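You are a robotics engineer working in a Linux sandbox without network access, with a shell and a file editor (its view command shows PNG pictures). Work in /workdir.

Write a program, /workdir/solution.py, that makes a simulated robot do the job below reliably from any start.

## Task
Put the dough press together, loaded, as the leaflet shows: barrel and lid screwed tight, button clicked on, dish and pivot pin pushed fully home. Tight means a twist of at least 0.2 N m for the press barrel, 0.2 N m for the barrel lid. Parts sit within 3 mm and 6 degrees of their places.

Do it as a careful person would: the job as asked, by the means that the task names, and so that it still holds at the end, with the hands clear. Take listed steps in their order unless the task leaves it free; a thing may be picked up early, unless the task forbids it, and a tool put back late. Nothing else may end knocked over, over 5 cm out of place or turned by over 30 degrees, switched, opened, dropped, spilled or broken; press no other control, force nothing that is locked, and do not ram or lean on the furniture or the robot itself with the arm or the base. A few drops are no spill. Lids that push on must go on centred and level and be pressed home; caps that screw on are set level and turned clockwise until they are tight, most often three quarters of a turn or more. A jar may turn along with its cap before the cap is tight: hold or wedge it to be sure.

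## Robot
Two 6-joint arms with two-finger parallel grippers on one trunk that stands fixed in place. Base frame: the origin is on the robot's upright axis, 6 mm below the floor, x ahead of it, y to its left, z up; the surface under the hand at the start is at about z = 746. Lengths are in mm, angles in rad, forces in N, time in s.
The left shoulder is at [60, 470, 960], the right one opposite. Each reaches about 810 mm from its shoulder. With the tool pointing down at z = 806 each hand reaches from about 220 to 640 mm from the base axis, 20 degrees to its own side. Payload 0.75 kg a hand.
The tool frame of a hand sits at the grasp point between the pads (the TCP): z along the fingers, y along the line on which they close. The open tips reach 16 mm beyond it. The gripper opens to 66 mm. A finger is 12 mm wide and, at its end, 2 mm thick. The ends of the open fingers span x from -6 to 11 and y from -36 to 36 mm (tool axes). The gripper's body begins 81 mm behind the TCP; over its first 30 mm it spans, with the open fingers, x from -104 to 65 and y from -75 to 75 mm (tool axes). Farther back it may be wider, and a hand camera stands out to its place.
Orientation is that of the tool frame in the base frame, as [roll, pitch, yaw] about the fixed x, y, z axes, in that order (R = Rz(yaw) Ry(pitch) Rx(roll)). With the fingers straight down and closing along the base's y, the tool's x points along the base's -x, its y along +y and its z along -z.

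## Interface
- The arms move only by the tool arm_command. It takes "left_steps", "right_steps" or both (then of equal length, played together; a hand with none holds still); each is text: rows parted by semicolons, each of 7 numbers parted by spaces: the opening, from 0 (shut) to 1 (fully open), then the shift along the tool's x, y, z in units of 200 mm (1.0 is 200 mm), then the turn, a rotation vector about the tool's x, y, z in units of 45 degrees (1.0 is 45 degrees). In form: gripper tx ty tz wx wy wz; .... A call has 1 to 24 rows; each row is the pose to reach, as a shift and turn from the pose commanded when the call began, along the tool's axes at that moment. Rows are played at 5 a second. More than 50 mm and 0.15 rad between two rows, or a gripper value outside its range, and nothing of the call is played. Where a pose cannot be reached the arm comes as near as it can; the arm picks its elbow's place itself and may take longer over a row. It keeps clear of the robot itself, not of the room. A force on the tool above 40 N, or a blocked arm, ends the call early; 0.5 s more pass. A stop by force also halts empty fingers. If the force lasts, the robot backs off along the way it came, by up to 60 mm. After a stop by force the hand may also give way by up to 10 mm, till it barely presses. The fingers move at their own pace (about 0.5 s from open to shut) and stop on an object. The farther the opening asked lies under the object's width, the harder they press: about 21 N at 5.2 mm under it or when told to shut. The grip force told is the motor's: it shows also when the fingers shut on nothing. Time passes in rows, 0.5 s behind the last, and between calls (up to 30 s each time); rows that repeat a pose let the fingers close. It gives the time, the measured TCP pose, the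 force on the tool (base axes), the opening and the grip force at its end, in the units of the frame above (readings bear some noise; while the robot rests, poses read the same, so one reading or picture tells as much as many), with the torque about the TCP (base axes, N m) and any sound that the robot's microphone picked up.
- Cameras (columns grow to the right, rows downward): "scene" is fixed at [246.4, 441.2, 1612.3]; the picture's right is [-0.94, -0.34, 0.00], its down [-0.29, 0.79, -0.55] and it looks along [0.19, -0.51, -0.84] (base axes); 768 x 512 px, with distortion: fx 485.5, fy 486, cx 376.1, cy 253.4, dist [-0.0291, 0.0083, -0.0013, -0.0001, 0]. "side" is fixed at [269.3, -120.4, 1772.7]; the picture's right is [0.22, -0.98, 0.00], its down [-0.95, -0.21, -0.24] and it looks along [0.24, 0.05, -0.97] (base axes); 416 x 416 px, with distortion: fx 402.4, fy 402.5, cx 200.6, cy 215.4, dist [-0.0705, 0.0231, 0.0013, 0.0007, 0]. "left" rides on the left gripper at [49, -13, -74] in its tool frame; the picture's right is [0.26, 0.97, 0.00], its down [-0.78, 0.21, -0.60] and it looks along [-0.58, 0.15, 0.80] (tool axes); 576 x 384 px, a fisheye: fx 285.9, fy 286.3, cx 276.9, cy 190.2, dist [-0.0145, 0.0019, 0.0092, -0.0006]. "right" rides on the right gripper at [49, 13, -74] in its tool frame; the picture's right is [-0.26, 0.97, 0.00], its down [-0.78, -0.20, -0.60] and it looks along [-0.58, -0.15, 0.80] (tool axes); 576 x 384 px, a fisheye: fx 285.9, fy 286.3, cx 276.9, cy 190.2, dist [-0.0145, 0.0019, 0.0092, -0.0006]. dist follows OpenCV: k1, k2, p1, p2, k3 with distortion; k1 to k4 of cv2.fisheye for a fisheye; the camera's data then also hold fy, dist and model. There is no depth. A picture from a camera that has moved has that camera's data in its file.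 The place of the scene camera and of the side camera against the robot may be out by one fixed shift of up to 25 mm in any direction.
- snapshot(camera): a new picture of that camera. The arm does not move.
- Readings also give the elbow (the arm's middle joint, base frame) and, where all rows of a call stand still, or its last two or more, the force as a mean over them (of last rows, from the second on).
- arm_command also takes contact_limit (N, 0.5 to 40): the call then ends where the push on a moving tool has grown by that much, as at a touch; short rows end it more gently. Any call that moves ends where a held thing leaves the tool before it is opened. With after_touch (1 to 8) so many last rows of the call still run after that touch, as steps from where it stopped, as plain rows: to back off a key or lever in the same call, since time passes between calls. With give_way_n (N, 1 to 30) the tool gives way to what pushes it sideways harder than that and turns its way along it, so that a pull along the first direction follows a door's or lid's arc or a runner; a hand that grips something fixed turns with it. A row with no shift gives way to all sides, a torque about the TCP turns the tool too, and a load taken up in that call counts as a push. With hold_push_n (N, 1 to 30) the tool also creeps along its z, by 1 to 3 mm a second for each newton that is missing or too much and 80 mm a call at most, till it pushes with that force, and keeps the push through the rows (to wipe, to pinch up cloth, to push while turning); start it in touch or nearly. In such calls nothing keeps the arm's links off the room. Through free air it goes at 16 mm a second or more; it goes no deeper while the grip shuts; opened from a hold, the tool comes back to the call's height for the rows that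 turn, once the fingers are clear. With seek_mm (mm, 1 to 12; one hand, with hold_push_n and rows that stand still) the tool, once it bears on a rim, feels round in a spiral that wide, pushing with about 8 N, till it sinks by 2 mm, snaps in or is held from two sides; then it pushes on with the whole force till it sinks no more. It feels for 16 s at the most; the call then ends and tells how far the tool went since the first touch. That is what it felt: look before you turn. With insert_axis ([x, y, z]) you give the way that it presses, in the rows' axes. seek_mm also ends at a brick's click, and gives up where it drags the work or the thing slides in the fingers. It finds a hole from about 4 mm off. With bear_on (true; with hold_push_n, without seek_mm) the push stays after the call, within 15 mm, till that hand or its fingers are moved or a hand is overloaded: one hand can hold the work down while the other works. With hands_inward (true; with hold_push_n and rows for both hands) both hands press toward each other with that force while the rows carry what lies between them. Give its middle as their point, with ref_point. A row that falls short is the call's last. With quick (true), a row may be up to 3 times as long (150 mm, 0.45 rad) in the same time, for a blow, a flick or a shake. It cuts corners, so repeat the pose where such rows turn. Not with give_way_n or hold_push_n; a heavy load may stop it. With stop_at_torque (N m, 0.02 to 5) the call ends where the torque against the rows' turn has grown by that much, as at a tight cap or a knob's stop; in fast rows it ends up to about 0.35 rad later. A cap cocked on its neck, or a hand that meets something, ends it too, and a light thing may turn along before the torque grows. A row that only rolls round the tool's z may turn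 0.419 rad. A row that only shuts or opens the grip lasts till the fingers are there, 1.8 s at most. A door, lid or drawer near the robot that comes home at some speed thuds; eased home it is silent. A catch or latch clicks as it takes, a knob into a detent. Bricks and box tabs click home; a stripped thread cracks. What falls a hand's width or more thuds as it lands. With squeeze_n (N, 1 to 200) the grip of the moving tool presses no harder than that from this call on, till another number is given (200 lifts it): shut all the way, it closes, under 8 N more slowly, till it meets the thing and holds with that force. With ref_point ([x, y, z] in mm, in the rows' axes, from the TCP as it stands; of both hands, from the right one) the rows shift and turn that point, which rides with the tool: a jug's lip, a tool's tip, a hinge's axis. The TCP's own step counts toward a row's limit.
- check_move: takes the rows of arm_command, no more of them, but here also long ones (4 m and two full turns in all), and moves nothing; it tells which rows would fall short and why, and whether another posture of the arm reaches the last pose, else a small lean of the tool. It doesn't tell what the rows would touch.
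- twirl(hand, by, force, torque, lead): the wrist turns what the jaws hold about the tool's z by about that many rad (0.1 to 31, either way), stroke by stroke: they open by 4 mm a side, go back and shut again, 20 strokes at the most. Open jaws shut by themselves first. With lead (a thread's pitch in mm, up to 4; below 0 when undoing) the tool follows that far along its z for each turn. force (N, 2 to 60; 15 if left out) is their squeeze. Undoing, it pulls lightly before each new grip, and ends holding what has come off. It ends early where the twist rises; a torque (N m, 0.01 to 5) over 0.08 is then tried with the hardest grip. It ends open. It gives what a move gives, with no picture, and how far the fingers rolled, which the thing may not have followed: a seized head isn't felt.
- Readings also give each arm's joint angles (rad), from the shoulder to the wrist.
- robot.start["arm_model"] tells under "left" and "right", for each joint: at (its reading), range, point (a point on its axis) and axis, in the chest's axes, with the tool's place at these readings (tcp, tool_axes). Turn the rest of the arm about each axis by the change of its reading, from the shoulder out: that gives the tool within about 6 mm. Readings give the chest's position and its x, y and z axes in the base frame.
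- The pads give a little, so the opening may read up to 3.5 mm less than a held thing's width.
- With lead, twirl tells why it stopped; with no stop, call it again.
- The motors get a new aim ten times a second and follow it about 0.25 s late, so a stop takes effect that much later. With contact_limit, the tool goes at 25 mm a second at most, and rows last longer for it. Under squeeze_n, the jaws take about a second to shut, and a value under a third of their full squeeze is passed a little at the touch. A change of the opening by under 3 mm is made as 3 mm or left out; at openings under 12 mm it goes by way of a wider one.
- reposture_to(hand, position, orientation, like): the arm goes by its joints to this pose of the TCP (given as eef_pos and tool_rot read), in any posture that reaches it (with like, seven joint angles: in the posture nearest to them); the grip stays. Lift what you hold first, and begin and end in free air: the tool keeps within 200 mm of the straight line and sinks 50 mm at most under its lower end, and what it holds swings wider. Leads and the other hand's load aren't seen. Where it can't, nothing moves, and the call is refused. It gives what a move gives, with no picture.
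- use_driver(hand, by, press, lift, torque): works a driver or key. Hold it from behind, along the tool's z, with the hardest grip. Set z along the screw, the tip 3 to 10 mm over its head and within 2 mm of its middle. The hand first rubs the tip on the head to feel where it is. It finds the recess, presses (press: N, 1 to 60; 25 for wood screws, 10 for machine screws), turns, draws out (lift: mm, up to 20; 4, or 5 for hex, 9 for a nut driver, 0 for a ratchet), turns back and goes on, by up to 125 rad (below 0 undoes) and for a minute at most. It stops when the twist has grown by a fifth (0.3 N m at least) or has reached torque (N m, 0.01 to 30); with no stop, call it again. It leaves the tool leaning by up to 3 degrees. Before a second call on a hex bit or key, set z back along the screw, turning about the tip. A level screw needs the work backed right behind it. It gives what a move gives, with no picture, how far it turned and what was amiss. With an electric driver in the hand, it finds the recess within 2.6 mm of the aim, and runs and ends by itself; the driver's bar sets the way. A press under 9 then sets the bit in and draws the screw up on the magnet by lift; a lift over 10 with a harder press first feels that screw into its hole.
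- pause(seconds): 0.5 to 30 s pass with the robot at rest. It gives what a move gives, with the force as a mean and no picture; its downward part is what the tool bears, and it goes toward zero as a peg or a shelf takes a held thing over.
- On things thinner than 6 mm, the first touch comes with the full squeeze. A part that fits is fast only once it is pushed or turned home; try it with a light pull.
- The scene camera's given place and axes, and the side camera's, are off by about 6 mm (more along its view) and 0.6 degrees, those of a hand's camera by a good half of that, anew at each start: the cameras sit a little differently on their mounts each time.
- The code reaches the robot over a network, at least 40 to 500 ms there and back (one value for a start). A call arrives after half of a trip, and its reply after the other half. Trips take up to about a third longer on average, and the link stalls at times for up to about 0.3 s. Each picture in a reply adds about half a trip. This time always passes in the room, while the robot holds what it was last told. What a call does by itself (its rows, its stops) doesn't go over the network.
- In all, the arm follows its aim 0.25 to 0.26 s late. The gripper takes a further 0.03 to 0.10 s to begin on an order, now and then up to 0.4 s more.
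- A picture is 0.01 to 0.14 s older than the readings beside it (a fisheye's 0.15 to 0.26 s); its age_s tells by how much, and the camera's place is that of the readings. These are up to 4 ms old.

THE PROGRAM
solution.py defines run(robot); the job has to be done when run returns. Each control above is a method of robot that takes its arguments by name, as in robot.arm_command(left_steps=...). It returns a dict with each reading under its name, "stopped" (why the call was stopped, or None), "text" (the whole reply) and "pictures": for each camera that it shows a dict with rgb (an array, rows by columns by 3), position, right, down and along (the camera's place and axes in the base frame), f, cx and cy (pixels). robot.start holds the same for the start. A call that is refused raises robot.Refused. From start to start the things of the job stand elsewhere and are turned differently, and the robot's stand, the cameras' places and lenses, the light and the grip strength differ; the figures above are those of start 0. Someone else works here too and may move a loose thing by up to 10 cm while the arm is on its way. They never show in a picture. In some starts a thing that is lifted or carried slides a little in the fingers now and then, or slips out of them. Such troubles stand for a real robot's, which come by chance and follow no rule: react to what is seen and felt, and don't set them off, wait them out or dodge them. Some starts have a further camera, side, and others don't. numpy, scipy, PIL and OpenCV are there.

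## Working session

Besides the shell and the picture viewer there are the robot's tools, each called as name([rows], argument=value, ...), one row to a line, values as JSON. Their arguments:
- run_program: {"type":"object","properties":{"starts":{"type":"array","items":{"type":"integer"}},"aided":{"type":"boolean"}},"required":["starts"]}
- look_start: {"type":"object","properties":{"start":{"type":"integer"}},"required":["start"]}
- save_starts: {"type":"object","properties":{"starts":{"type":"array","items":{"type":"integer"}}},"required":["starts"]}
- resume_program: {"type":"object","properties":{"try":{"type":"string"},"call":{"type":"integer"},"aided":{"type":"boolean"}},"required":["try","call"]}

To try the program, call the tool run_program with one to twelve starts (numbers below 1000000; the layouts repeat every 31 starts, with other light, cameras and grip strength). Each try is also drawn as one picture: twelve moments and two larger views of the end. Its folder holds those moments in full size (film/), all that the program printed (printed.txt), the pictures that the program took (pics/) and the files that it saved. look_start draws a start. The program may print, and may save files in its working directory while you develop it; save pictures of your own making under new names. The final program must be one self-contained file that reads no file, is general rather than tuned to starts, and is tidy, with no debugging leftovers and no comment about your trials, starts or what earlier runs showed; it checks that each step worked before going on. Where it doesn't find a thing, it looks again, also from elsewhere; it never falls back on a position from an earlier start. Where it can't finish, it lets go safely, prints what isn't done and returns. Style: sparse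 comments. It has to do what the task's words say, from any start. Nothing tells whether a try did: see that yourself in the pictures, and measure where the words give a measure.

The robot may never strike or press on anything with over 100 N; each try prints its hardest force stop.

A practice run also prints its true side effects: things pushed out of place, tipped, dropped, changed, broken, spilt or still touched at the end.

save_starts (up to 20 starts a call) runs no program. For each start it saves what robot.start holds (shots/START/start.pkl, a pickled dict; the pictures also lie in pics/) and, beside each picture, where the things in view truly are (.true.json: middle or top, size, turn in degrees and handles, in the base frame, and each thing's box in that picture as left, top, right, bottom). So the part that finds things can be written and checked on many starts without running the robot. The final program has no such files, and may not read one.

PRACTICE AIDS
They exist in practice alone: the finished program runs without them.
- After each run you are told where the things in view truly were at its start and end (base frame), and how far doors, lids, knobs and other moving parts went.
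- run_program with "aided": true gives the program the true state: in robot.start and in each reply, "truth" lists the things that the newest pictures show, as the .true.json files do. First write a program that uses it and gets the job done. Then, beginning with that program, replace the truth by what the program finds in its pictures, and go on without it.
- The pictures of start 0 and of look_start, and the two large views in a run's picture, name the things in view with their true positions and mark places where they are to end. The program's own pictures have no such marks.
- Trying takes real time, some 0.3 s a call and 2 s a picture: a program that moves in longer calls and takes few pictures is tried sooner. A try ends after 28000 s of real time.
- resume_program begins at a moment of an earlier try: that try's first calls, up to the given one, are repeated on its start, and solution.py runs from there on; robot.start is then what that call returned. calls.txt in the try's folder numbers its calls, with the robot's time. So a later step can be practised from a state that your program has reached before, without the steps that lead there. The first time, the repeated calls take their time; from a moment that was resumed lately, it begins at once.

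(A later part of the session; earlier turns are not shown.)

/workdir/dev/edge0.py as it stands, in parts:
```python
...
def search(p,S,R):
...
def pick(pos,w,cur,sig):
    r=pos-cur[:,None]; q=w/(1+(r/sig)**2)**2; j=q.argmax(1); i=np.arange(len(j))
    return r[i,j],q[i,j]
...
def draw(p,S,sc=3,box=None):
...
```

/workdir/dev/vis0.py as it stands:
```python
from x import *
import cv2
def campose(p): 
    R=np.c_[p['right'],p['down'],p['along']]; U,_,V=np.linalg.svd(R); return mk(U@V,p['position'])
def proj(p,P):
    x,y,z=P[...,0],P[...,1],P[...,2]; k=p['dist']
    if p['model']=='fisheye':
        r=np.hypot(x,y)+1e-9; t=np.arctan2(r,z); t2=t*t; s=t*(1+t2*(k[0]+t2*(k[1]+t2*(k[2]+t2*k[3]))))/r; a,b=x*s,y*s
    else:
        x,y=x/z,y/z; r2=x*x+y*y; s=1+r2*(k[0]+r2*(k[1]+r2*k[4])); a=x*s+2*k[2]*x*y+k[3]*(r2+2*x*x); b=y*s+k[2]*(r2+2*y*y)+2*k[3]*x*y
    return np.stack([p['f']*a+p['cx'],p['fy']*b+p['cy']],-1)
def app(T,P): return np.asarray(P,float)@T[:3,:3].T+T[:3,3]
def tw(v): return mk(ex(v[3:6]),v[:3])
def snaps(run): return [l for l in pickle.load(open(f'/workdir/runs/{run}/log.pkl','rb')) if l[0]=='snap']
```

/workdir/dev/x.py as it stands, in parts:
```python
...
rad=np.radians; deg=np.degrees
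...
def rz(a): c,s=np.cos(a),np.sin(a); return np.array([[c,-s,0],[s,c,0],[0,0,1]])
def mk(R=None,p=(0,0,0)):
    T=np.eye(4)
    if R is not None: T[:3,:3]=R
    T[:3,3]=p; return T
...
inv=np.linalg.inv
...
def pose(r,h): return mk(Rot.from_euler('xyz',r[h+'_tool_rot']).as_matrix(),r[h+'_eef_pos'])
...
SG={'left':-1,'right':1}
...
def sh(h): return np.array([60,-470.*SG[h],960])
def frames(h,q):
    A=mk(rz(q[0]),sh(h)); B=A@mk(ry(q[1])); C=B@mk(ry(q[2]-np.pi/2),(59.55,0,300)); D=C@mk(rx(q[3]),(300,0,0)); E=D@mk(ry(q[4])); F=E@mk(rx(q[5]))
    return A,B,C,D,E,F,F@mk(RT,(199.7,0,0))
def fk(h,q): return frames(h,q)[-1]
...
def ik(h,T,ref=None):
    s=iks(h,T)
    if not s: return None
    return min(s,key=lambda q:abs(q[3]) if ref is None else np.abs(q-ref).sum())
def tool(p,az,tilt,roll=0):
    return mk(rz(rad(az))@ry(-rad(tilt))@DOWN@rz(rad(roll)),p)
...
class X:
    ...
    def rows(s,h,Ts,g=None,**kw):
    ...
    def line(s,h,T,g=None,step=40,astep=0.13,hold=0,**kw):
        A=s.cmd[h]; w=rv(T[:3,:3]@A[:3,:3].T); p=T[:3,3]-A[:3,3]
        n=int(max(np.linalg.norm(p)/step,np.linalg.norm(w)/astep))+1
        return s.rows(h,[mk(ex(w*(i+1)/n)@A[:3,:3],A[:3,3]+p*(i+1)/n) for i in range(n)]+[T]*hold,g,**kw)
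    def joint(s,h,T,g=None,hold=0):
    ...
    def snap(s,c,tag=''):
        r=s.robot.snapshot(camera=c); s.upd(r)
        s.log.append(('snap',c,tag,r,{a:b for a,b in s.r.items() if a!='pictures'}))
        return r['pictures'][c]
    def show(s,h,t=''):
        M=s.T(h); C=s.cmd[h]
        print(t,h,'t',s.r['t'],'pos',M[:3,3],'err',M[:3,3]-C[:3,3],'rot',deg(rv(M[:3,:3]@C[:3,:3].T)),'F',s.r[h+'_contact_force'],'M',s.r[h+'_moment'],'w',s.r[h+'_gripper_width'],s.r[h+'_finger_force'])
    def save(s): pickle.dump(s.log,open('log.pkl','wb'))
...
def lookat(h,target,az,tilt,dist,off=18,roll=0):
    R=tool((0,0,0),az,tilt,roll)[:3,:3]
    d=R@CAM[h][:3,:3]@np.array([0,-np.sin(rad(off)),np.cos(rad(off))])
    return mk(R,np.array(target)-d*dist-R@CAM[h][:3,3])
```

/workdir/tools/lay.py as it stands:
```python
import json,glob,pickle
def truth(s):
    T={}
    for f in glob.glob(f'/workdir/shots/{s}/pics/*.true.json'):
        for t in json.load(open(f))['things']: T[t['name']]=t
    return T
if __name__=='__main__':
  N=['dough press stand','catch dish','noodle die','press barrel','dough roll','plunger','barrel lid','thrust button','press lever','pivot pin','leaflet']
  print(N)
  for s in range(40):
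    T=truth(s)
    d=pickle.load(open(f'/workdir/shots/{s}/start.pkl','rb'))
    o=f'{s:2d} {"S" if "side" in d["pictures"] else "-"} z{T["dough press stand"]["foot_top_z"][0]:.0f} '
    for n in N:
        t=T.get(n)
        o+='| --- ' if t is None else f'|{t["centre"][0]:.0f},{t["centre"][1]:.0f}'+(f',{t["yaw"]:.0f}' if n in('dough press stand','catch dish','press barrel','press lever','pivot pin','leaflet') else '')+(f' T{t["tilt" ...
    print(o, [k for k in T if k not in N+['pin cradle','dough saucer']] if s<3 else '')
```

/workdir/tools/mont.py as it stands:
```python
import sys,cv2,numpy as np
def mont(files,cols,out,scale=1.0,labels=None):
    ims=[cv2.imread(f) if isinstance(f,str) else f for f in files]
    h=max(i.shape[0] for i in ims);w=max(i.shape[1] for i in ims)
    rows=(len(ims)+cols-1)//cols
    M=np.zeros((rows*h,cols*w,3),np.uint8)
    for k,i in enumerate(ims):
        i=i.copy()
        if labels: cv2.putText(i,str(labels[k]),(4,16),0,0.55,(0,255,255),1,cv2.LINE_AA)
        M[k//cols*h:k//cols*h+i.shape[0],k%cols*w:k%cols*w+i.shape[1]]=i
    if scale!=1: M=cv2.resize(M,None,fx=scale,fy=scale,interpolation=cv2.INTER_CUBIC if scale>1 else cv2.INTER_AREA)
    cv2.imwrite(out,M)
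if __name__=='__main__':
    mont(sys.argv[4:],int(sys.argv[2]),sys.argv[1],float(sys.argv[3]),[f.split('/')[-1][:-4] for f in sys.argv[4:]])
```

```bash
cd /workdir
cat > solution.py <<'E'
import sys; sys.path.insert(0,'/workdir/dev')
from x import *
def run(robot):
    x=X(robot); tt=x.truth
    park={h:tool((300,-SG[h]*380,1080),0,0) for h in SG}
    for h in SG: x.joint(h,park[h])
    h='right'
    x.joint(h,tool((520,-250,1000),0,25))
    for p in ((590,-190,860),(590,-130,850),(590,-60,850),(590,-10,850),(590,40,860)):
        T=tool(p,5,25)
        x.joint(h,T); x.show(h); x.snap(h,'leaf')
    x.joint(h,tool((560,-120,900),0,25));x.joint(h,tool((480,-250,1000),0,25))
    # hand shape
    x.joint('left',park['left'])
    for roll in (0,90,180-20,-90):
        x.joint('right',tool((330,-130,1020),0,0,0)@mk(rz(rad(roll-60))))
        if roll==0: 
            T=lookat('left',(330,-130,1075),-60,55,260,off=8); x.joint('left',T)
        x.snap('left','hand'); x.snap('scene','hand')
    x.joint('left',park['left'])
    x.joint('right',tool((400,-330,900),0,60))
    for g in (1,.75,.5,.25,0):
        x.line(h,x.cmd[h],g=g,hold=4); x.snap(h,'finger')
    x.line(h,x.cmd[h],g=1)
    for T in (tool((400,-200,870),40,0),tool((500,-120,900),40,40),tool((330,-330,900),40,10)):
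        x.joint(h,T,hold=2); q=ik(h,T); x.log.append(('id',q))
        amp=np.array([.012,.016,.016,.03,.03,.03])*np.array([1,1,-1,1,1,1])
        for k in (1,2,3,2,1,0,-1,-2,-3,-2,-1,0,1,1,1,1.2,1.4,1.6,1.8,2):
            x.rows(h,[fk(h,q+amp*k)])
    x.save()
E
```

```text
(no output)
```

run_program(starts=[16], aided=true)

```text
start 16: the program ran to its end; ended at 135 s after 104 calls; force stops 0; side effects: none; picture: runs/007_start16/film.png
truly, at the start (base frame, mm): dough press stand middle [477.0, 100.0, 835.0], turned 9.0 degrees; catch dish middle [296.0, 314.0, 740.0], turned 12.0 degrees; noodle die middle [389.0, 244.0, 739.0], turned -63.0 degrees; dough roll middle [420.0, 355.0, 757.0], turned -95.0 degrees; plunger middle [274.0, -68.0, 760.0], turned 57.0 degrees; press lever middle [497.0, -147.0, 743.0], turned -113.0 degrees; pivot pin middle [362.0, -203.0, 746.0], turned -113.0 degrees; press barrel middle [612.0, 277.0, 761.0], turned -125.0 degrees; barrel lid middle [236.0, -186.0, 741.0], turned 17.0 degrees; thrust button middle [237.0, 75.0, 740.0], turned 106.0 degrees; pin cradle middle [359.0, -204.0, 740.0], turned -112.0 degrees; dough saucer middle [420.0, 355.0, 738.0], turned -95.0 degrees; leaflet middle [678.0, -50.0, 864.0], turned -93.0 degrees; blue tiffin tin middle [500.0, -409.0, 753.0], turned -4.0 degrees
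truly, at the end (base frame, mm): dough press stand middle [477.0, 100.0, 835.0], turned 9.0 degrees; catch dish middle [296.0, 314.0, 740.0], turned 12.0 degrees; noodle die middle [389.0, 244.0, 739.0], turned -63.0 degrees; dough roll middle [420.0, 355.0, 757.0], turned -95.0 degrees; plunger middle [274.0, -68.0, 760.0], turned 57.0 degrees; press lever middle [497.0, -147.0, 743.0], turned -113.0 degrees; pivot pin middle [362.0, -203.0, 746.0], turned -113.0 degrees; press barrel middle [612.0, 277.0, 761.0], turned -125.0 degrees; barrel lid middle [236.0, -186.0, 741.0], turned 17.0 degrees; thrust button middle [237.0, 75.0, 740.0], turned 106.0 degrees; pin cradle middle [359.0, -204.0, 740.0], turned -112.0 degrees; pink tray middle [295.0, -489.0, 747.0], turned -94.0 degrees; blue tiffin tin middle [500.0, -409.0, 753.0], turned -4.0 degrees; tiffin lid middle [488.0, -569.0, 746.0], turned -94.0 degrees; dough saucer middle [420.0, 355.0, 738.0], turned -95.0 degrees; folded teal t-shirt middle [475.0, 591.0, 761.0]
 right t 8.5 pos [ 588.1 -194.3  865.6] err [-1.9 -4.3  5.6] rot [ 0.51  0.52 -0.36] F [-9.5, -5.4, 0.0] M [-0.08, 0.16, -0.08] w 65.9 0.2
 right t 10.2 pos [ 588.7 -128.9  855.4] err [-1.3  1.1  5.4] rot [0.69 0.25 0.12] F [-11.9, -9.0, 0.4] M [0.09, -0.11, 0.05] w 65.9 0.1
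 right t 11.9 pos [593.  -61.2 855.3] err [ 3.  -1.2  5.3] rot [ 0.37 -0.29 -0.05] F [-5.1, -4.8, 1.5] M [0.01, -0.15, -0.02] w 65.9 0.0
no ik [590. -10. 850.]
 right t 11.9 pos [593.  -61.2 855.3] err [ 3.  -1.2  5.3] rot [ 0.37 -0.29 -0.05] F [-5.1, -4.8, 1.5] M [0.01, -0.15, -0.02] w 65.9 0.0
no ik [590.  40. 860.]
 right t 11.9 pos [593.  -61.2 855.3] err [ 3.  -1.2  5.3] rot [ 0.37 -0.29 -0.05] F [-5.1, -4.8, 1.5] M [0.01, -0.15, -0.02] w 65.9 0.0
```

```bash
cd /workdir; python3 - <<'E'
import sys; sys.path[:0]=['/workdir/dev','/workdir/tools']
from vis0 import *
from mont import mont
L=snaps('007_start16')
g=lambda i:(255*(i/255.)**0.7).astype(np.uint8)
ims=[g(l[3]['pictures'][l[1]]['rgb'][::-1,::-1,::-1]) for l in L if l[2]=='leaf']
mont([i[100:,100:480] for i in (ims[0],ims[1],ims[2],ims[4])],2,'v/m.png',2)
log=pickle.load(open('runs/007_start16/log.pkl','rb'))
k=[i for i,l in enumerate(log) if l[0]=='id']
for i in k[:2]:
    q0=log[i][1]; print('q',q0)
    for l in log[i+1:i+21]:
        qc=ik('right',l[2],q0); q=ik('right',pose(l[3],'right'),q0); F=frames('right',q); p=F[6][:3,3]
        ax=[F[0][:3,2],F[1][:3,1],F[2][:3,1],F[3][:3,0],F[4][:3,1],F[5][:3,0]]
        tau=[a@(np.cross((p-f[:3,3])/1e3,l[3]['right_contact_force'])+l[3]['right_moment']) for a,f in zip(ax,F)]
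        print(((qc-q0)*1e3).round(0)[:1],((qc-q)*1e3).round(1),np.round(tau,2))
E
```

```text
q [ 0.67  0.4   1.67  0.    1.07 -0.03]
[12.] [  2.6  17.9 -12.2   2.    5.5   1.9] [ 0.05  0.73  3.22 -0.09  1.78 -0.05]
[24.] [  4.3  16.4 -10.1   1.3   3.5  10. ] [-0.15  0.74  3.22 -0.24  1.77 -0.01]
[36.] [ 2.2 13.2 -6.1  3.1 -0.4  3.4] [-0.31  0.83  3.04 -0.31  1.62 -0.02]
[24.] [ 0.2 -4.2 10.9 -9.7 -9.   2.9] [ 0.2  -0.02 -0.07  0.16  0.11  0.01]
[12.] [  0.4 -20.9  12.4  -9.6  -5.1   1.7] [ 0.08 -0.45 -2.48  0.14 -1.43  0.03]
[0.] [ -3.7 -32.   16.4  -9.2  -8.7  -1. ] [ 0.36  0.21 -2.93  0.23 -2.01  0.05]
[-12.] [ -3.5 -32.6  18.9 -10.  -12.4  -4.9] [ 0.42 -0.22 -2.9   0.24 -1.8   0.05]
[-24.] [ -1.7 -35.8  23.5 -10.6 -15.4  -1.8] [ 0.09 -0.24 -2.87  0.05 -1.74  0.03]
[-36.] [ -1.8 -35.7  20.4 -12.7 -10.5   6.4] [ 0.   -0.18 -2.88 -0.04 -1.75  0.  ]
[-24.] [  3.3 -16.9  -0.1  -2.3   7.6   5.7] [ 0.15  1.22  1.11  0.01  0.17 -0.03]
[-12.] [ 5.6  0.1 -7.3  0.6  5.3 12.5] [-0.29  1.03  2.47 -0.1   1.15 -0.03]
[0.] [ 3.9 11.3 -5.  -1.   2.6  5.8] [-0.07  0.89  3.26 -0.11  1.77 -0.02]
[12.] [ 2.   9.5 -4.5 -1.3  4.1  6.7] [-0.45  1.09  3.24 -0.31  1.66 -0.01]
[12.] [ 2.5  8.  -3.7 -3.6  2.9  4.2] [-0.03  0.78  3.11 -0.14  1.72 -0.03]
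[12.] [ 2.5  8.  -3.7 -3.6  2.9  4.2] [-0.03  1.15  3.4  -0.15  1.76 -0.04]
[14.] [ 3.8  9.9 -4.6 -3.5  3.2  2.7] [ 0.17  0.88  3.2  -0.08  1.74 -0.07]
[17.] [ 4.1 14.  -9.5 -4.3  8.1  9.6] [-0.04  0.5   2.61 -0.13  1.49 -0.01]
[19.] [ 4.7 13.  -6.2 -4.4  0.3  7.9] [ 0.05  0.9   3.37 -0.12  1.83 -0.03]
[22.] [ 3.8 15.2 -8.5 -4.5  4.   6.1] [-0.05  0.65  2.35 -0.17  1.2  -0.03]
[24.] [  2.4  16.1 -10.7   1.1   7.5   6.4] [ 0.01  0.36  1.73 -0.13  0.99 -0.05]
q [ 0.66  0.42  1.69  0.07  0.33 -0.09]
[12.] [-0.7 11.9 -0.3 -2.  -8.7 -0.9] [ 0.33  0.12  2.03 -0.05  1.04 -0.05]
[24.] [ 1.7 12.3 -6.6  2.7  0.7 -3.4] [ 0.07 -0.01  2.61 -0.11  1.29 -0.06]
[36.] [  4.4  14.5 -10.2 -11.4   1.5  16.1] [ 0.3   0.63  2.7  -0.14  1.27 -0.09]
[24.] [ -2.8  -3.3   8.8  -8.2 -14.5  -1.1] [ 0.   -0.17 -0.32  0.01 -0.03 -0.01]
[12.] [ -4.  -19.1  11.6  -7.1  -8.5  -1.7] [ 0.61 -0.13 -2.17  0.19 -1.    0.07]
[0.] [ -2.8 -30.7  12.8 -11.9 -11.5  -1.2] [ 0.23  0.53 -2.52  0.09 -1.25  0.04]
[-12.] [  1.7 -28.    8.2 -31.8  -7.   25. ] [ 0.36  0.84 -1.89  0.14 -0.95  0.08]
[-24.] [ -1.  -29.2  13.5  -7.3 -14.7   1.3] [ 0.16  0.91 -1.95  0.04 -0.96  0.02]
[-36.] [  3.1 -27.9  14.7 -41.3 -18.   39.4] [ 0.54  0.68 -2.33  0.03 -1.08 -0.02]
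[-24.] [  5.8 -11.2  -3.1 -26.1  -2.3  30.9] [ 0.08  1.03  1.25 -0.06  0.42 -0.06]
[-12.] [ 0.3  4.6 -8.2  3.2  4.4 -6.6] [-0.6   0.8   2.54 -0.03  1.09  0.04]
[0.] [ 2.5 10.6 -8.5 -5.5  1.6 11.2] [ 0.09  0.61  2.78 -0.1   1.25 -0.08]
[12.] [  5.8   8.8  -8.6 -17.3   6.9  21.6] [-0.22  0.38  2.5  -0.17  1.11 -0.09]
[12.] [  6.1   8.   -8.5 -24.1   6.5  25.8] [ 0.27  0.36  2.8  -0.14  1.33 -0.1 ]
[12.] [  6.1   8.   -8.5 -24.1   6.5  25.8] [-0.03  0.05  2.5  -0.11  1.21 -0.06]
[14.] [ 2.4  7.9 -6.4 -2.4  3.1 -0.9] [0.21 0.54 2.66 0.03 1.25 0.04]
[17.] [ 2.1 10.3 -5.   5.7 -3.5 -1.4] [ 0.35 -0.23  2.33 -0.08  1.18 -0.07]
[19.] [ 1.   7.2 -1.1  8.3 -5.  -9.2] [-0.15  0.49  2.82 -0.15  1.35 -0.07]
[22.] [  3.2  10.5  -4.4 -11.6  -0.2  10.9] [-0.07 -0.86  1.   -0.08  0.75 -0.04]
[24.] [ 3.3 10.1 -4.7 -2.3 -1.8  6.3] [ 0.15  0.52  2.72 -0.12  1.3  -0.09]
```

View /workdir/v/m.png

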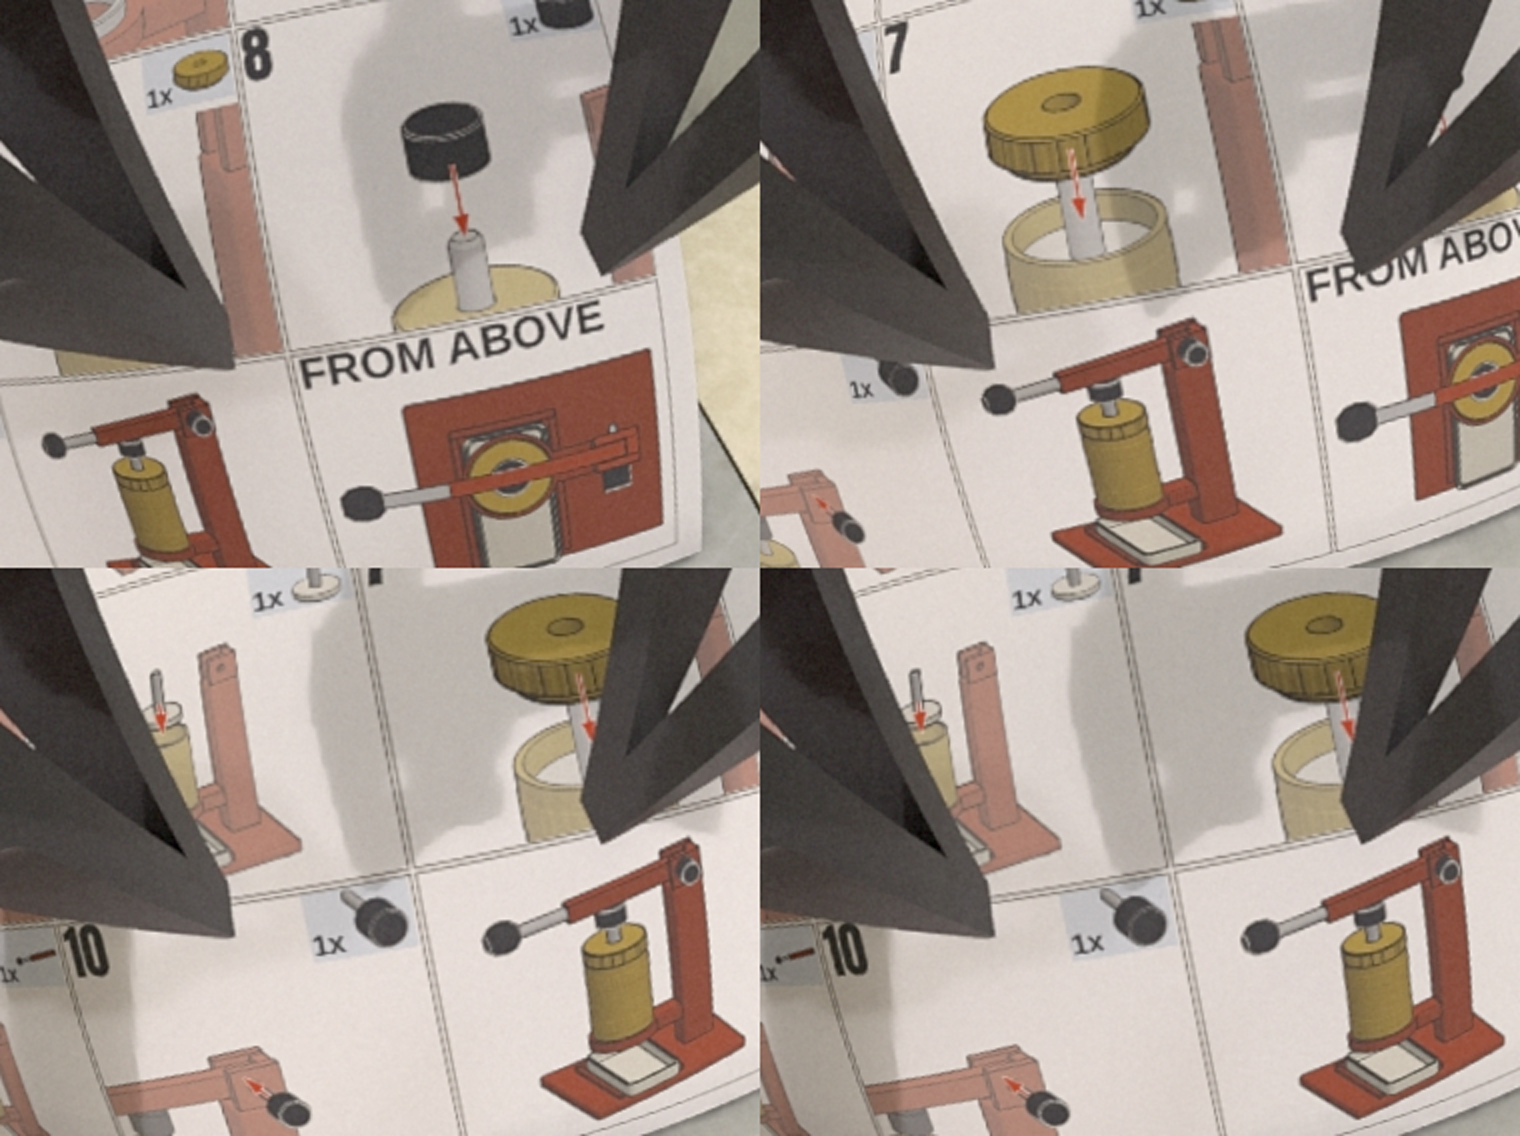

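```bash
cd /workdir; python3 - <<'E'
import sys; sys.path[:0]=['/workdir/dev','/workdir/tools']
from vis0 import *
from mont import mont
L=snaps('007_start16')
g=lambda i:(255*(i/255.)**0.5).astype(np.uint8)
ims=[]
for l in L:
  if l[2]=='hand' and l[1]=='left':
    p=l[3]['pictures']['left']; T=inv(campose(p))@pose(l[4],'right'); eye=inv(T)[:3,3]; print(eye)
    ax=0 if abs(eye[1])>abs(eye[0]) else 1
    u,z=np.meshgrid(np.arange(-130,130,.5),np.arange(-260,40,.5)); P=np.zeros(u.shape+(3,)); P[...,ax]=u; P[...,2]=z
    uv=proj(p,app(T,P)).astype(np.float32); im=cv2.remap(g(p['rgb'][:,:,::-1]),uv[...,0],uv[...,1],cv2.INTER_CUBIC)
    for a in range(-120,130,20): im[::3,(a+130)*2]=(0,0,255) if a else (0,255,0)
    for a in range(-240,40,20): im[(a+260)*2,::3]=(0,0,255) if a else (0,255,0)
    ims.append(im)
mont(ims,4,'v/m.png',.95)
F=[g(l[3]['pictures']['right']['rgb'][:,:,::-1]) for l in L if l[2]=='finger']
print([l[4]['right_gripper_width'] for l in L if l[2]=='finger'])
mont([F[0],F[2],F[4]],3,'v/m2.png',1.1)
E
```

```text
[-109.1   245.52  -87.76]
[240.75 110.87 -87.78]
[ 187.17 -187.46  -87.71]
[-241.73 -107.98  -86.9 ]
[65.9, 50.0, 33.1, 16.9, 0.0]
```

View /workdir/v/m.png

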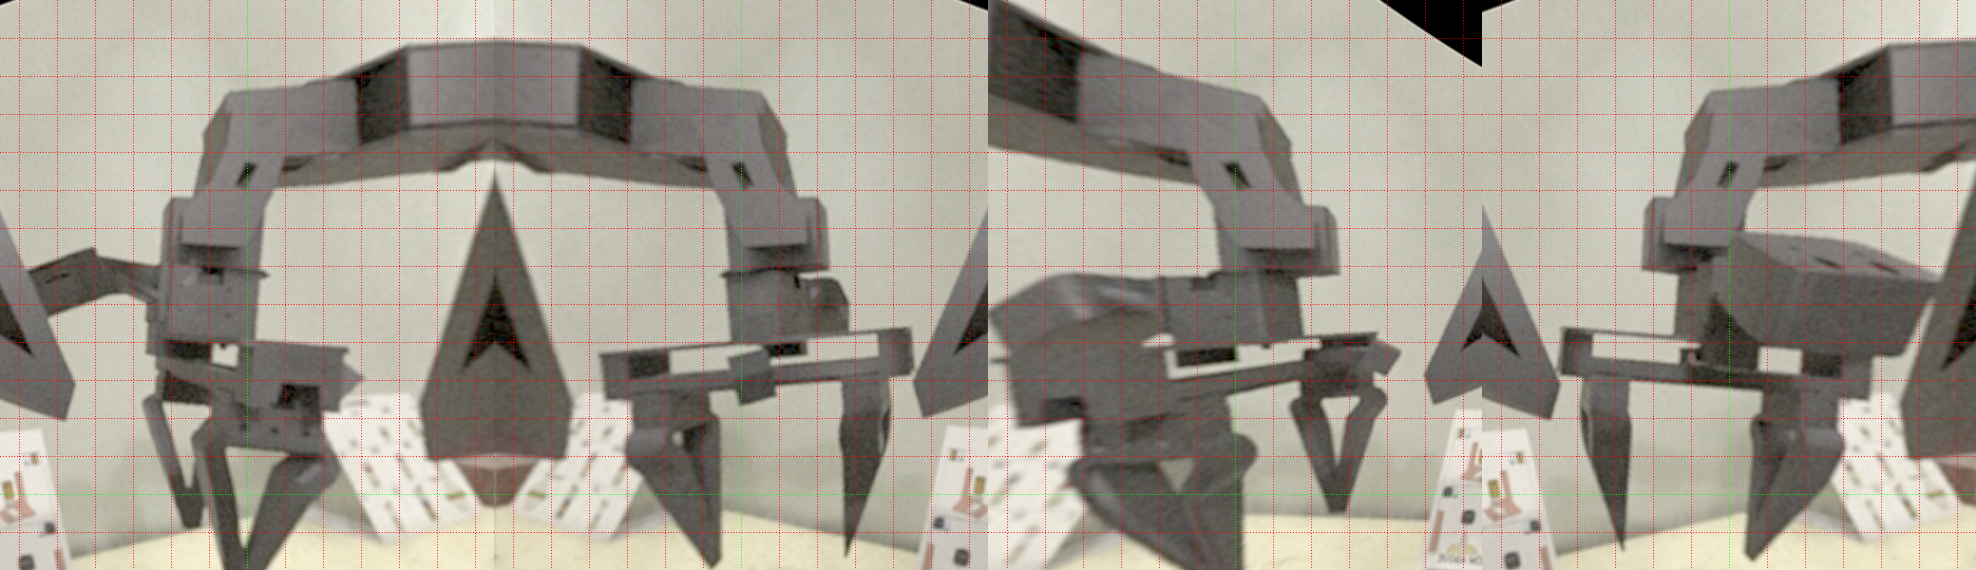

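View /workdir/v/m2.png

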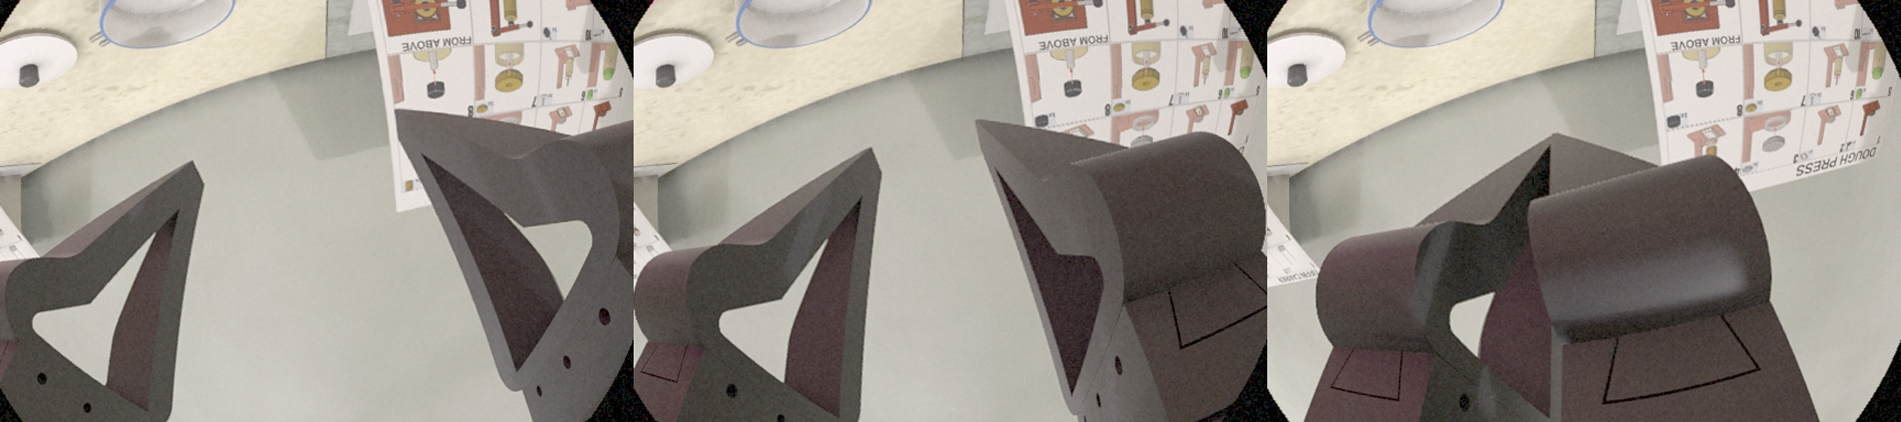

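```bash
cd /workdir; python3 - <<'E'
import sys; sys.path[:0]=['/workdir/dev','/workdir/tools']
from vis0 import *
from mont import mont
L=[l for l in snaps('007_start16') if l[2]=='finger']
g=lambda i:(255*(i/255.)**0.5).astype(np.uint8)
ims=[]
for l,sg in ((L[0],-1),(L[2],-1),(L[0],1)):
    p=l[3]['pictures']['right']; T=inv(campose(p))@pose(l[4],'right'); w=l[4]['right_gripper_width']
    u,z=np.meshgrid(np.arange(-45,45,.15),np.arange(-85,30,.15)); P=np.stack([u,0*u+sg*w/2,z],-1)
    uv=proj(p,app(T,P)).astype(np.float32); im=cv2.remap(g(p['rgb'][:,:,::-1]),uv[...,0],uv[...,1],cv2.INTER_CUBIC)
    for a in range(-40,45,10): im[::3,int((a+45)/.15)]=(0,0,255) if a else (0,255,0)
    for a in range(-80,30,10): im[int((a+85)/.15),::3]=(0,0,255) if a else (0,255,0)
    ims.append(im)
mont(ims,3,'v/m.png',1)
E
```

```text
(no output)
```

View /workdir/v/m.png

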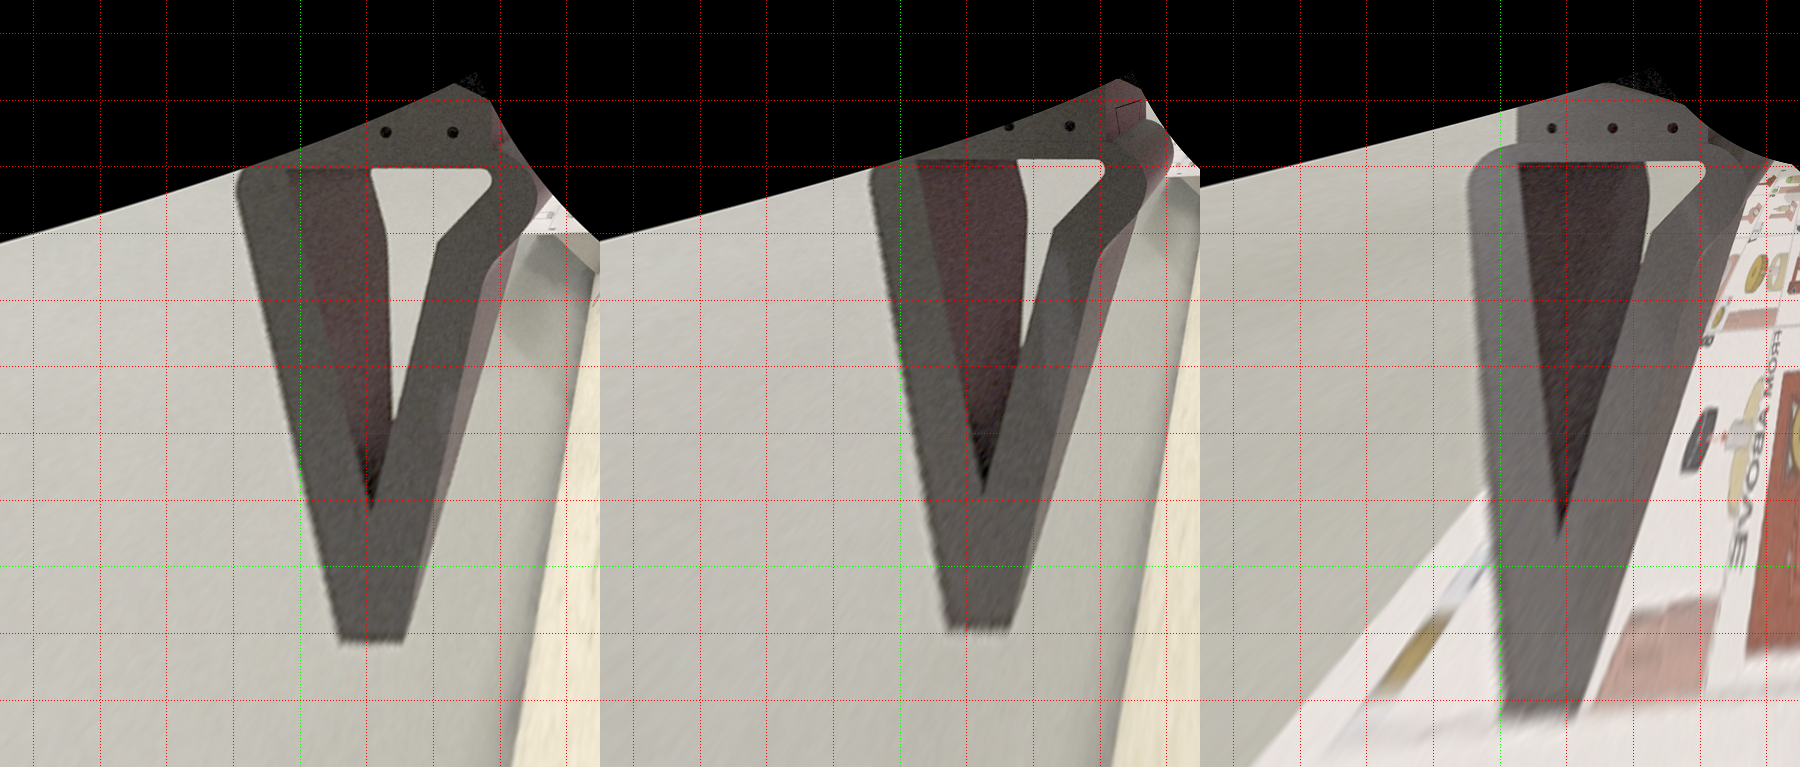

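```bash
cd /workdir/dev; cat > fit_finger.py <<'E'
from edge0 import *
import sys; sys.path.insert(0,'/workdir/tools'); from mont import mont
def wires(a,w):
    g=type('P',(),a); out=[]
    # (p0,p1,outward) on +y finger
    W=[((g.xa,g.y0,g.zt),(g.xc,g.y1,-50),(-1,0,0)),((g.xa,g.y0,g.zt),(g.xb,g.y0,g.zt),(0,0,1)),
       ((g.xh,g.y0*.5+g.y1*.5,-25),(g.xi,g.y1,g.zi),(-1,0,0)),((g.xi,g.y1,g.zi),(g.xj,g.y1,-55),(-1,0,0)),((10,g.y1,g.zb),(20,g.y1,g.zb),(0,0,1)),
       ((g.xe,g.ye,12),(g.xf,g.yf,-30),(1,1,0))]
    P=[];D=[];O=[];I=[]
    for s in(-1,1):
        for i,((p0,p1,o),n) in enumerate(zip(W,(30,6,12,8,8,20))):
            p0,p1,o=[np.array(v,float)*[1,s,1] for v in(p0,p1,o)]; t=np.linspace(.12,.88,n) if n<20 else np.linspace(.04,.96,n)
            P.append(p0+np.outer(t,p1-p0)+[0,s*w/2,0]); D.append(np.tile((p1-p0)/np.linalg.norm(p1-p0),(n,1))); O.append(np.tile(o,(n,1))); I.append(np.full(n,i+6*(s>0)))
    return [np.concatenate(v) for v in(P,D,O,I)]
def smp(par,w,T,p):
    P,D,O,I=wires(par,w); uv=proj(p,app(T,P)); t=proj(p,app(T,P+D*.1))-uv; t/=np.linalg.norm(t,axis=1)[:,None]; n=np.c_[t[:,1],-t[:,0]]; n*=np.sign(((proj(p,app(T,P+O*.1))-uv)*n).sum(1))[:,None]
    ok=(uv>4).all(1)&(uv<[571,379]).all(1)
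    return dict(P=P,uv=uv,n=n,ok=ok,kind=np.full(len(P),'dark'),I=I)
par=dict(xa=-1.5,xb=8,zt=16,xc=-15,y0=0,y1=0,xh=9,xi=15,zi=-47,xj=22,zb=-58,xe=9,ye=3,xf=21,yf=16)
G=[]
for s in range(40):
    d=pickle.load(open(f'/workdir/shots/{s}/start.pkl','rb'))
    for h in SG: p=d['pictures'][h]; G.append(dict(h=h,T0=inv(campose(p))@pose(d,h),v=np.zeros(6),ims=[(p,d[h+'_gripper_width'])]))
L=[l for l in snaps('007_start16') if l[2]=='finger'][:3]
G.append(dict(h='right',T0=inv(campose(L[0][3]['pictures']['right']))@pose(L[0][4],'right'),v=np.zeros(6),ims=[(l[3]['pictures']['right'],l[4]['right_gripper_width']) for l in L]))
keys=[k for k in par if k!='y0']; sc=np.array([1,1,1,.01,.01,.01]); Pr=np.diag([1/3.**2]*3+[1/.4**2]*3)*.3
for it,(R,sig) in enumerate([(40,30),(30,20),(25,12),(20,8),(15,6),(10,4),(8,3),(6,2),(5,1.5),(4,1),(3,1),(3,1),(3,1)]):
    H=np.eye(len(keys))*.05; gg=np.zeros(len(keys)); inl=[]
    for g in G:
        A=[];B=[];r=[];q=[]
        for p,w in g['ims']:
            T=tw(g['v']*sc)@g['T0']; S=smp(par,w,T,p); k=S['ok']; pos,ww=search(p,S,R); P,n,uv=S['P'][k],S['n'][k],S['uv'][k]
            f=lambda T,P:((proj(p,app(T,P))-uv)*n).sum(1)
            A.append(np.array([f(tw((g['v']+np.eye(6)[i]*1e-3)*sc)@g['T0'],P)/1e-3 for i in range(6)]).T)
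            B.append(np.array([f(T,wires({**par,kk:par[kk]+1e-3},w)[0][k])/1e-3 for kk in keys]).T)
            a,b=pick(pos,ww,np.zeros(len(P)),sig); r.append(a); q.append(b/sig**2); S['r'],S['q']=a,b; g['S']=S; inl.append(((abs(a)<1)&(b>.1)).mean())
        A,B,r,q=[np.concatenate(v) for v in(A,B,r,q)]
        Aa=inv(A.T@(A*q[:,None])+Pr); Ab=A.T@(B*q[:,None]); Ar=A.T@(q*r)-Pr@g['v']; g['p']=Aa,Ab,Ar
        H+=B.T@(B*q[:,None])-Ab.T@Aa@Ab; gg+=B.T@(q*r)-Ab.T@Aa@Ar
    d=np.linalg.solve(H,gg)
    for k,x in zip(keys,d): par[k]+=x
    for g in G: Aa,Ab,Ar=g['p']; g['v']+=Aa@(Ar-Ab@d)
print(np.mean(inl),np.min(inl),{k:round(float(v),2) for k,v in par.items()})
for h in SG:
    V=np.array([g['v'] for g in G if g['h']==h]); print(h,V.mean(0),V.std(0),np.abs(V).max(0))
    T=np.array([inv(g['T0']) for g in G if g['h']==h]); print(T.mean(0).round(4).tolist(),T.std(0)[:3,3])
print(G[-1]['v'])
mont([draw(G[i]['ims'][-1][0],G[i]['S'],1.5,(0,80,576,384)) for i in(4,-1)],2,'/workdir/v/m.png')
E
time python3 fit_finger.py
```

```text
0.876755222550357 0.49404761904761907 {'xa': -1.19, 'xb': 8.16, 'zt': 19.93, 'xc': -27.03, 'y0': 0.0, 'y1': 7.27, 'xh': 8.27, 'xi': 9.54, 'zi': -38.74, 'xj': 25.29, 'zb': -51.99, 'xe': 9.85, 'ye': 6.92, 'xf': 18.27, 'yf': 24.74}
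left [ 0.55  3.13 -2.09 -0.14 -0.02 -0.12] [2.27 2.06 3.82 0.31 0.35 0.32] [ 5.96  8.28 10.13  1.17  0.83  1.  ]
[[0.256, -0.7756, -0.577, 47.6426], [0.9667, 0.2055, 0.1528, -12.0524], [0.0001, -0.5969, 0.8023, -74.5305], [0.0, 0.0, 0.0, 1.0]] [0.19 0.14 0.16]
right [-0.57  2.11 -4.43 -0.01 -0.07  0.03] [1.56 2.1  3.75 0.33 0.32 0.36] [ 3.71  7.49 12.98  0.88  0.82  0.88]
[[-0.2559, -0.7756, -0.577, 48.9592], [0.9667, -0.2053, -0.1528, 13.035], [0.0001, -0.5969, 0.8023, -73.8348], [0.0, 0.0, 0.0, 1.0]] [0.17 0.17 0.14]
[-2.42 -1.14 -6.88 -0.25 -0.52 -0.24]
real	0m8.582s
user	0m8.336s
sys	0m0.391s
```

View /workdir/v/m.png

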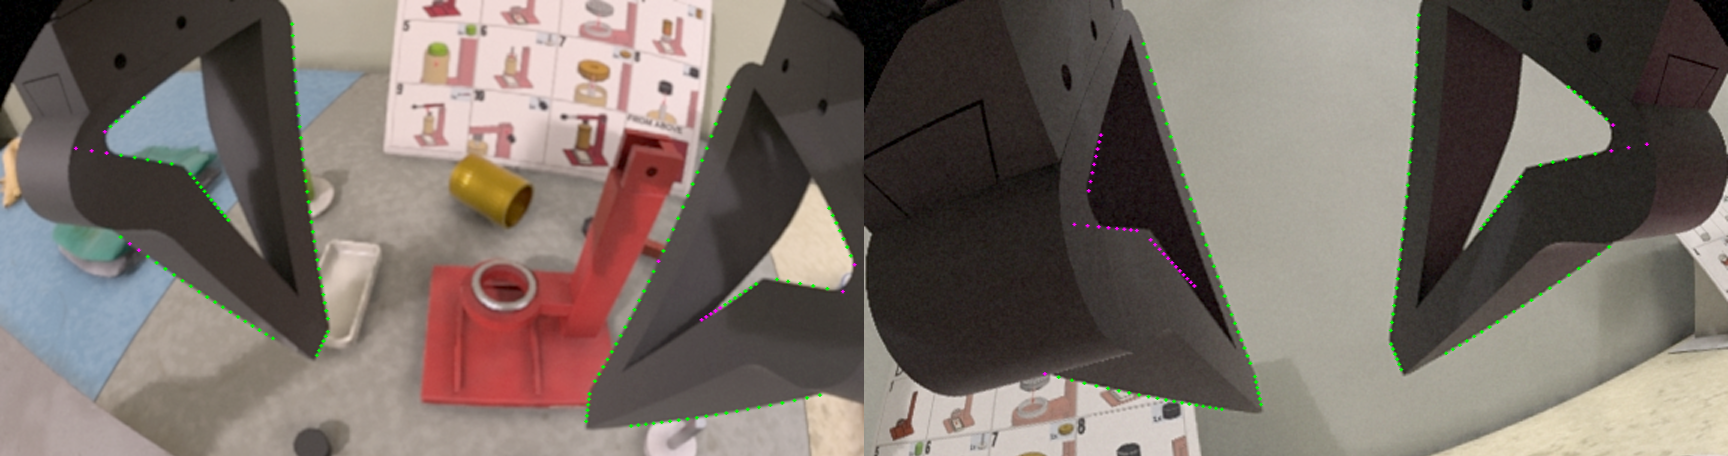

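```bash
cd /workdir
python3 - <<'E'
import sys; sys.path[:0]=['/workdir/dev','/workdir/tools']
from vis0 import *
from mont import mont
from lay import truth
ims=[]
for s in range(31):
    d=pickle.load(open(f'/workdir/shots/{s}/start.pkl','rb')); z0=truth(s)['dough press stand']['foot_top_z'][0]
    y,x=np.meshgrid(np.arange(600,-600,-3.),np.arange(900,90,-3.)); P=np.stack([x,y,0*x+z0],-1); o=[]
    for c in('scene','side'):
        p=d['pictures'][c]; uv=proj(p,app(inv(campose(p)),P)).astype(np.float32); o.append(cv2.remap(p['rgb'][:,:,::-1],uv[...,0],uv[...,1],cv2.INTER_LINEAR))
    im=np.where((o[0].sum(2)>o[1].sum(2)*0.6)[...,None],o[0],o[1]); im=(255*(im/255.)**.7).astype(np.uint8)
    for a in(200,300,400): im[(900-a)//3,::4]=(0,255,255)
    im[::4,200]=(0,255,255)
    for h in SG: cv2.circle(im,(int((600-sh(h)[1])/3),int((900-60)/3)),int(570/3),(255,255,0),1)
    ims.append(im)
mont(ims[:20],5,'v/m.png',1,list(range(31)))
E
```

```text
(no output)
```

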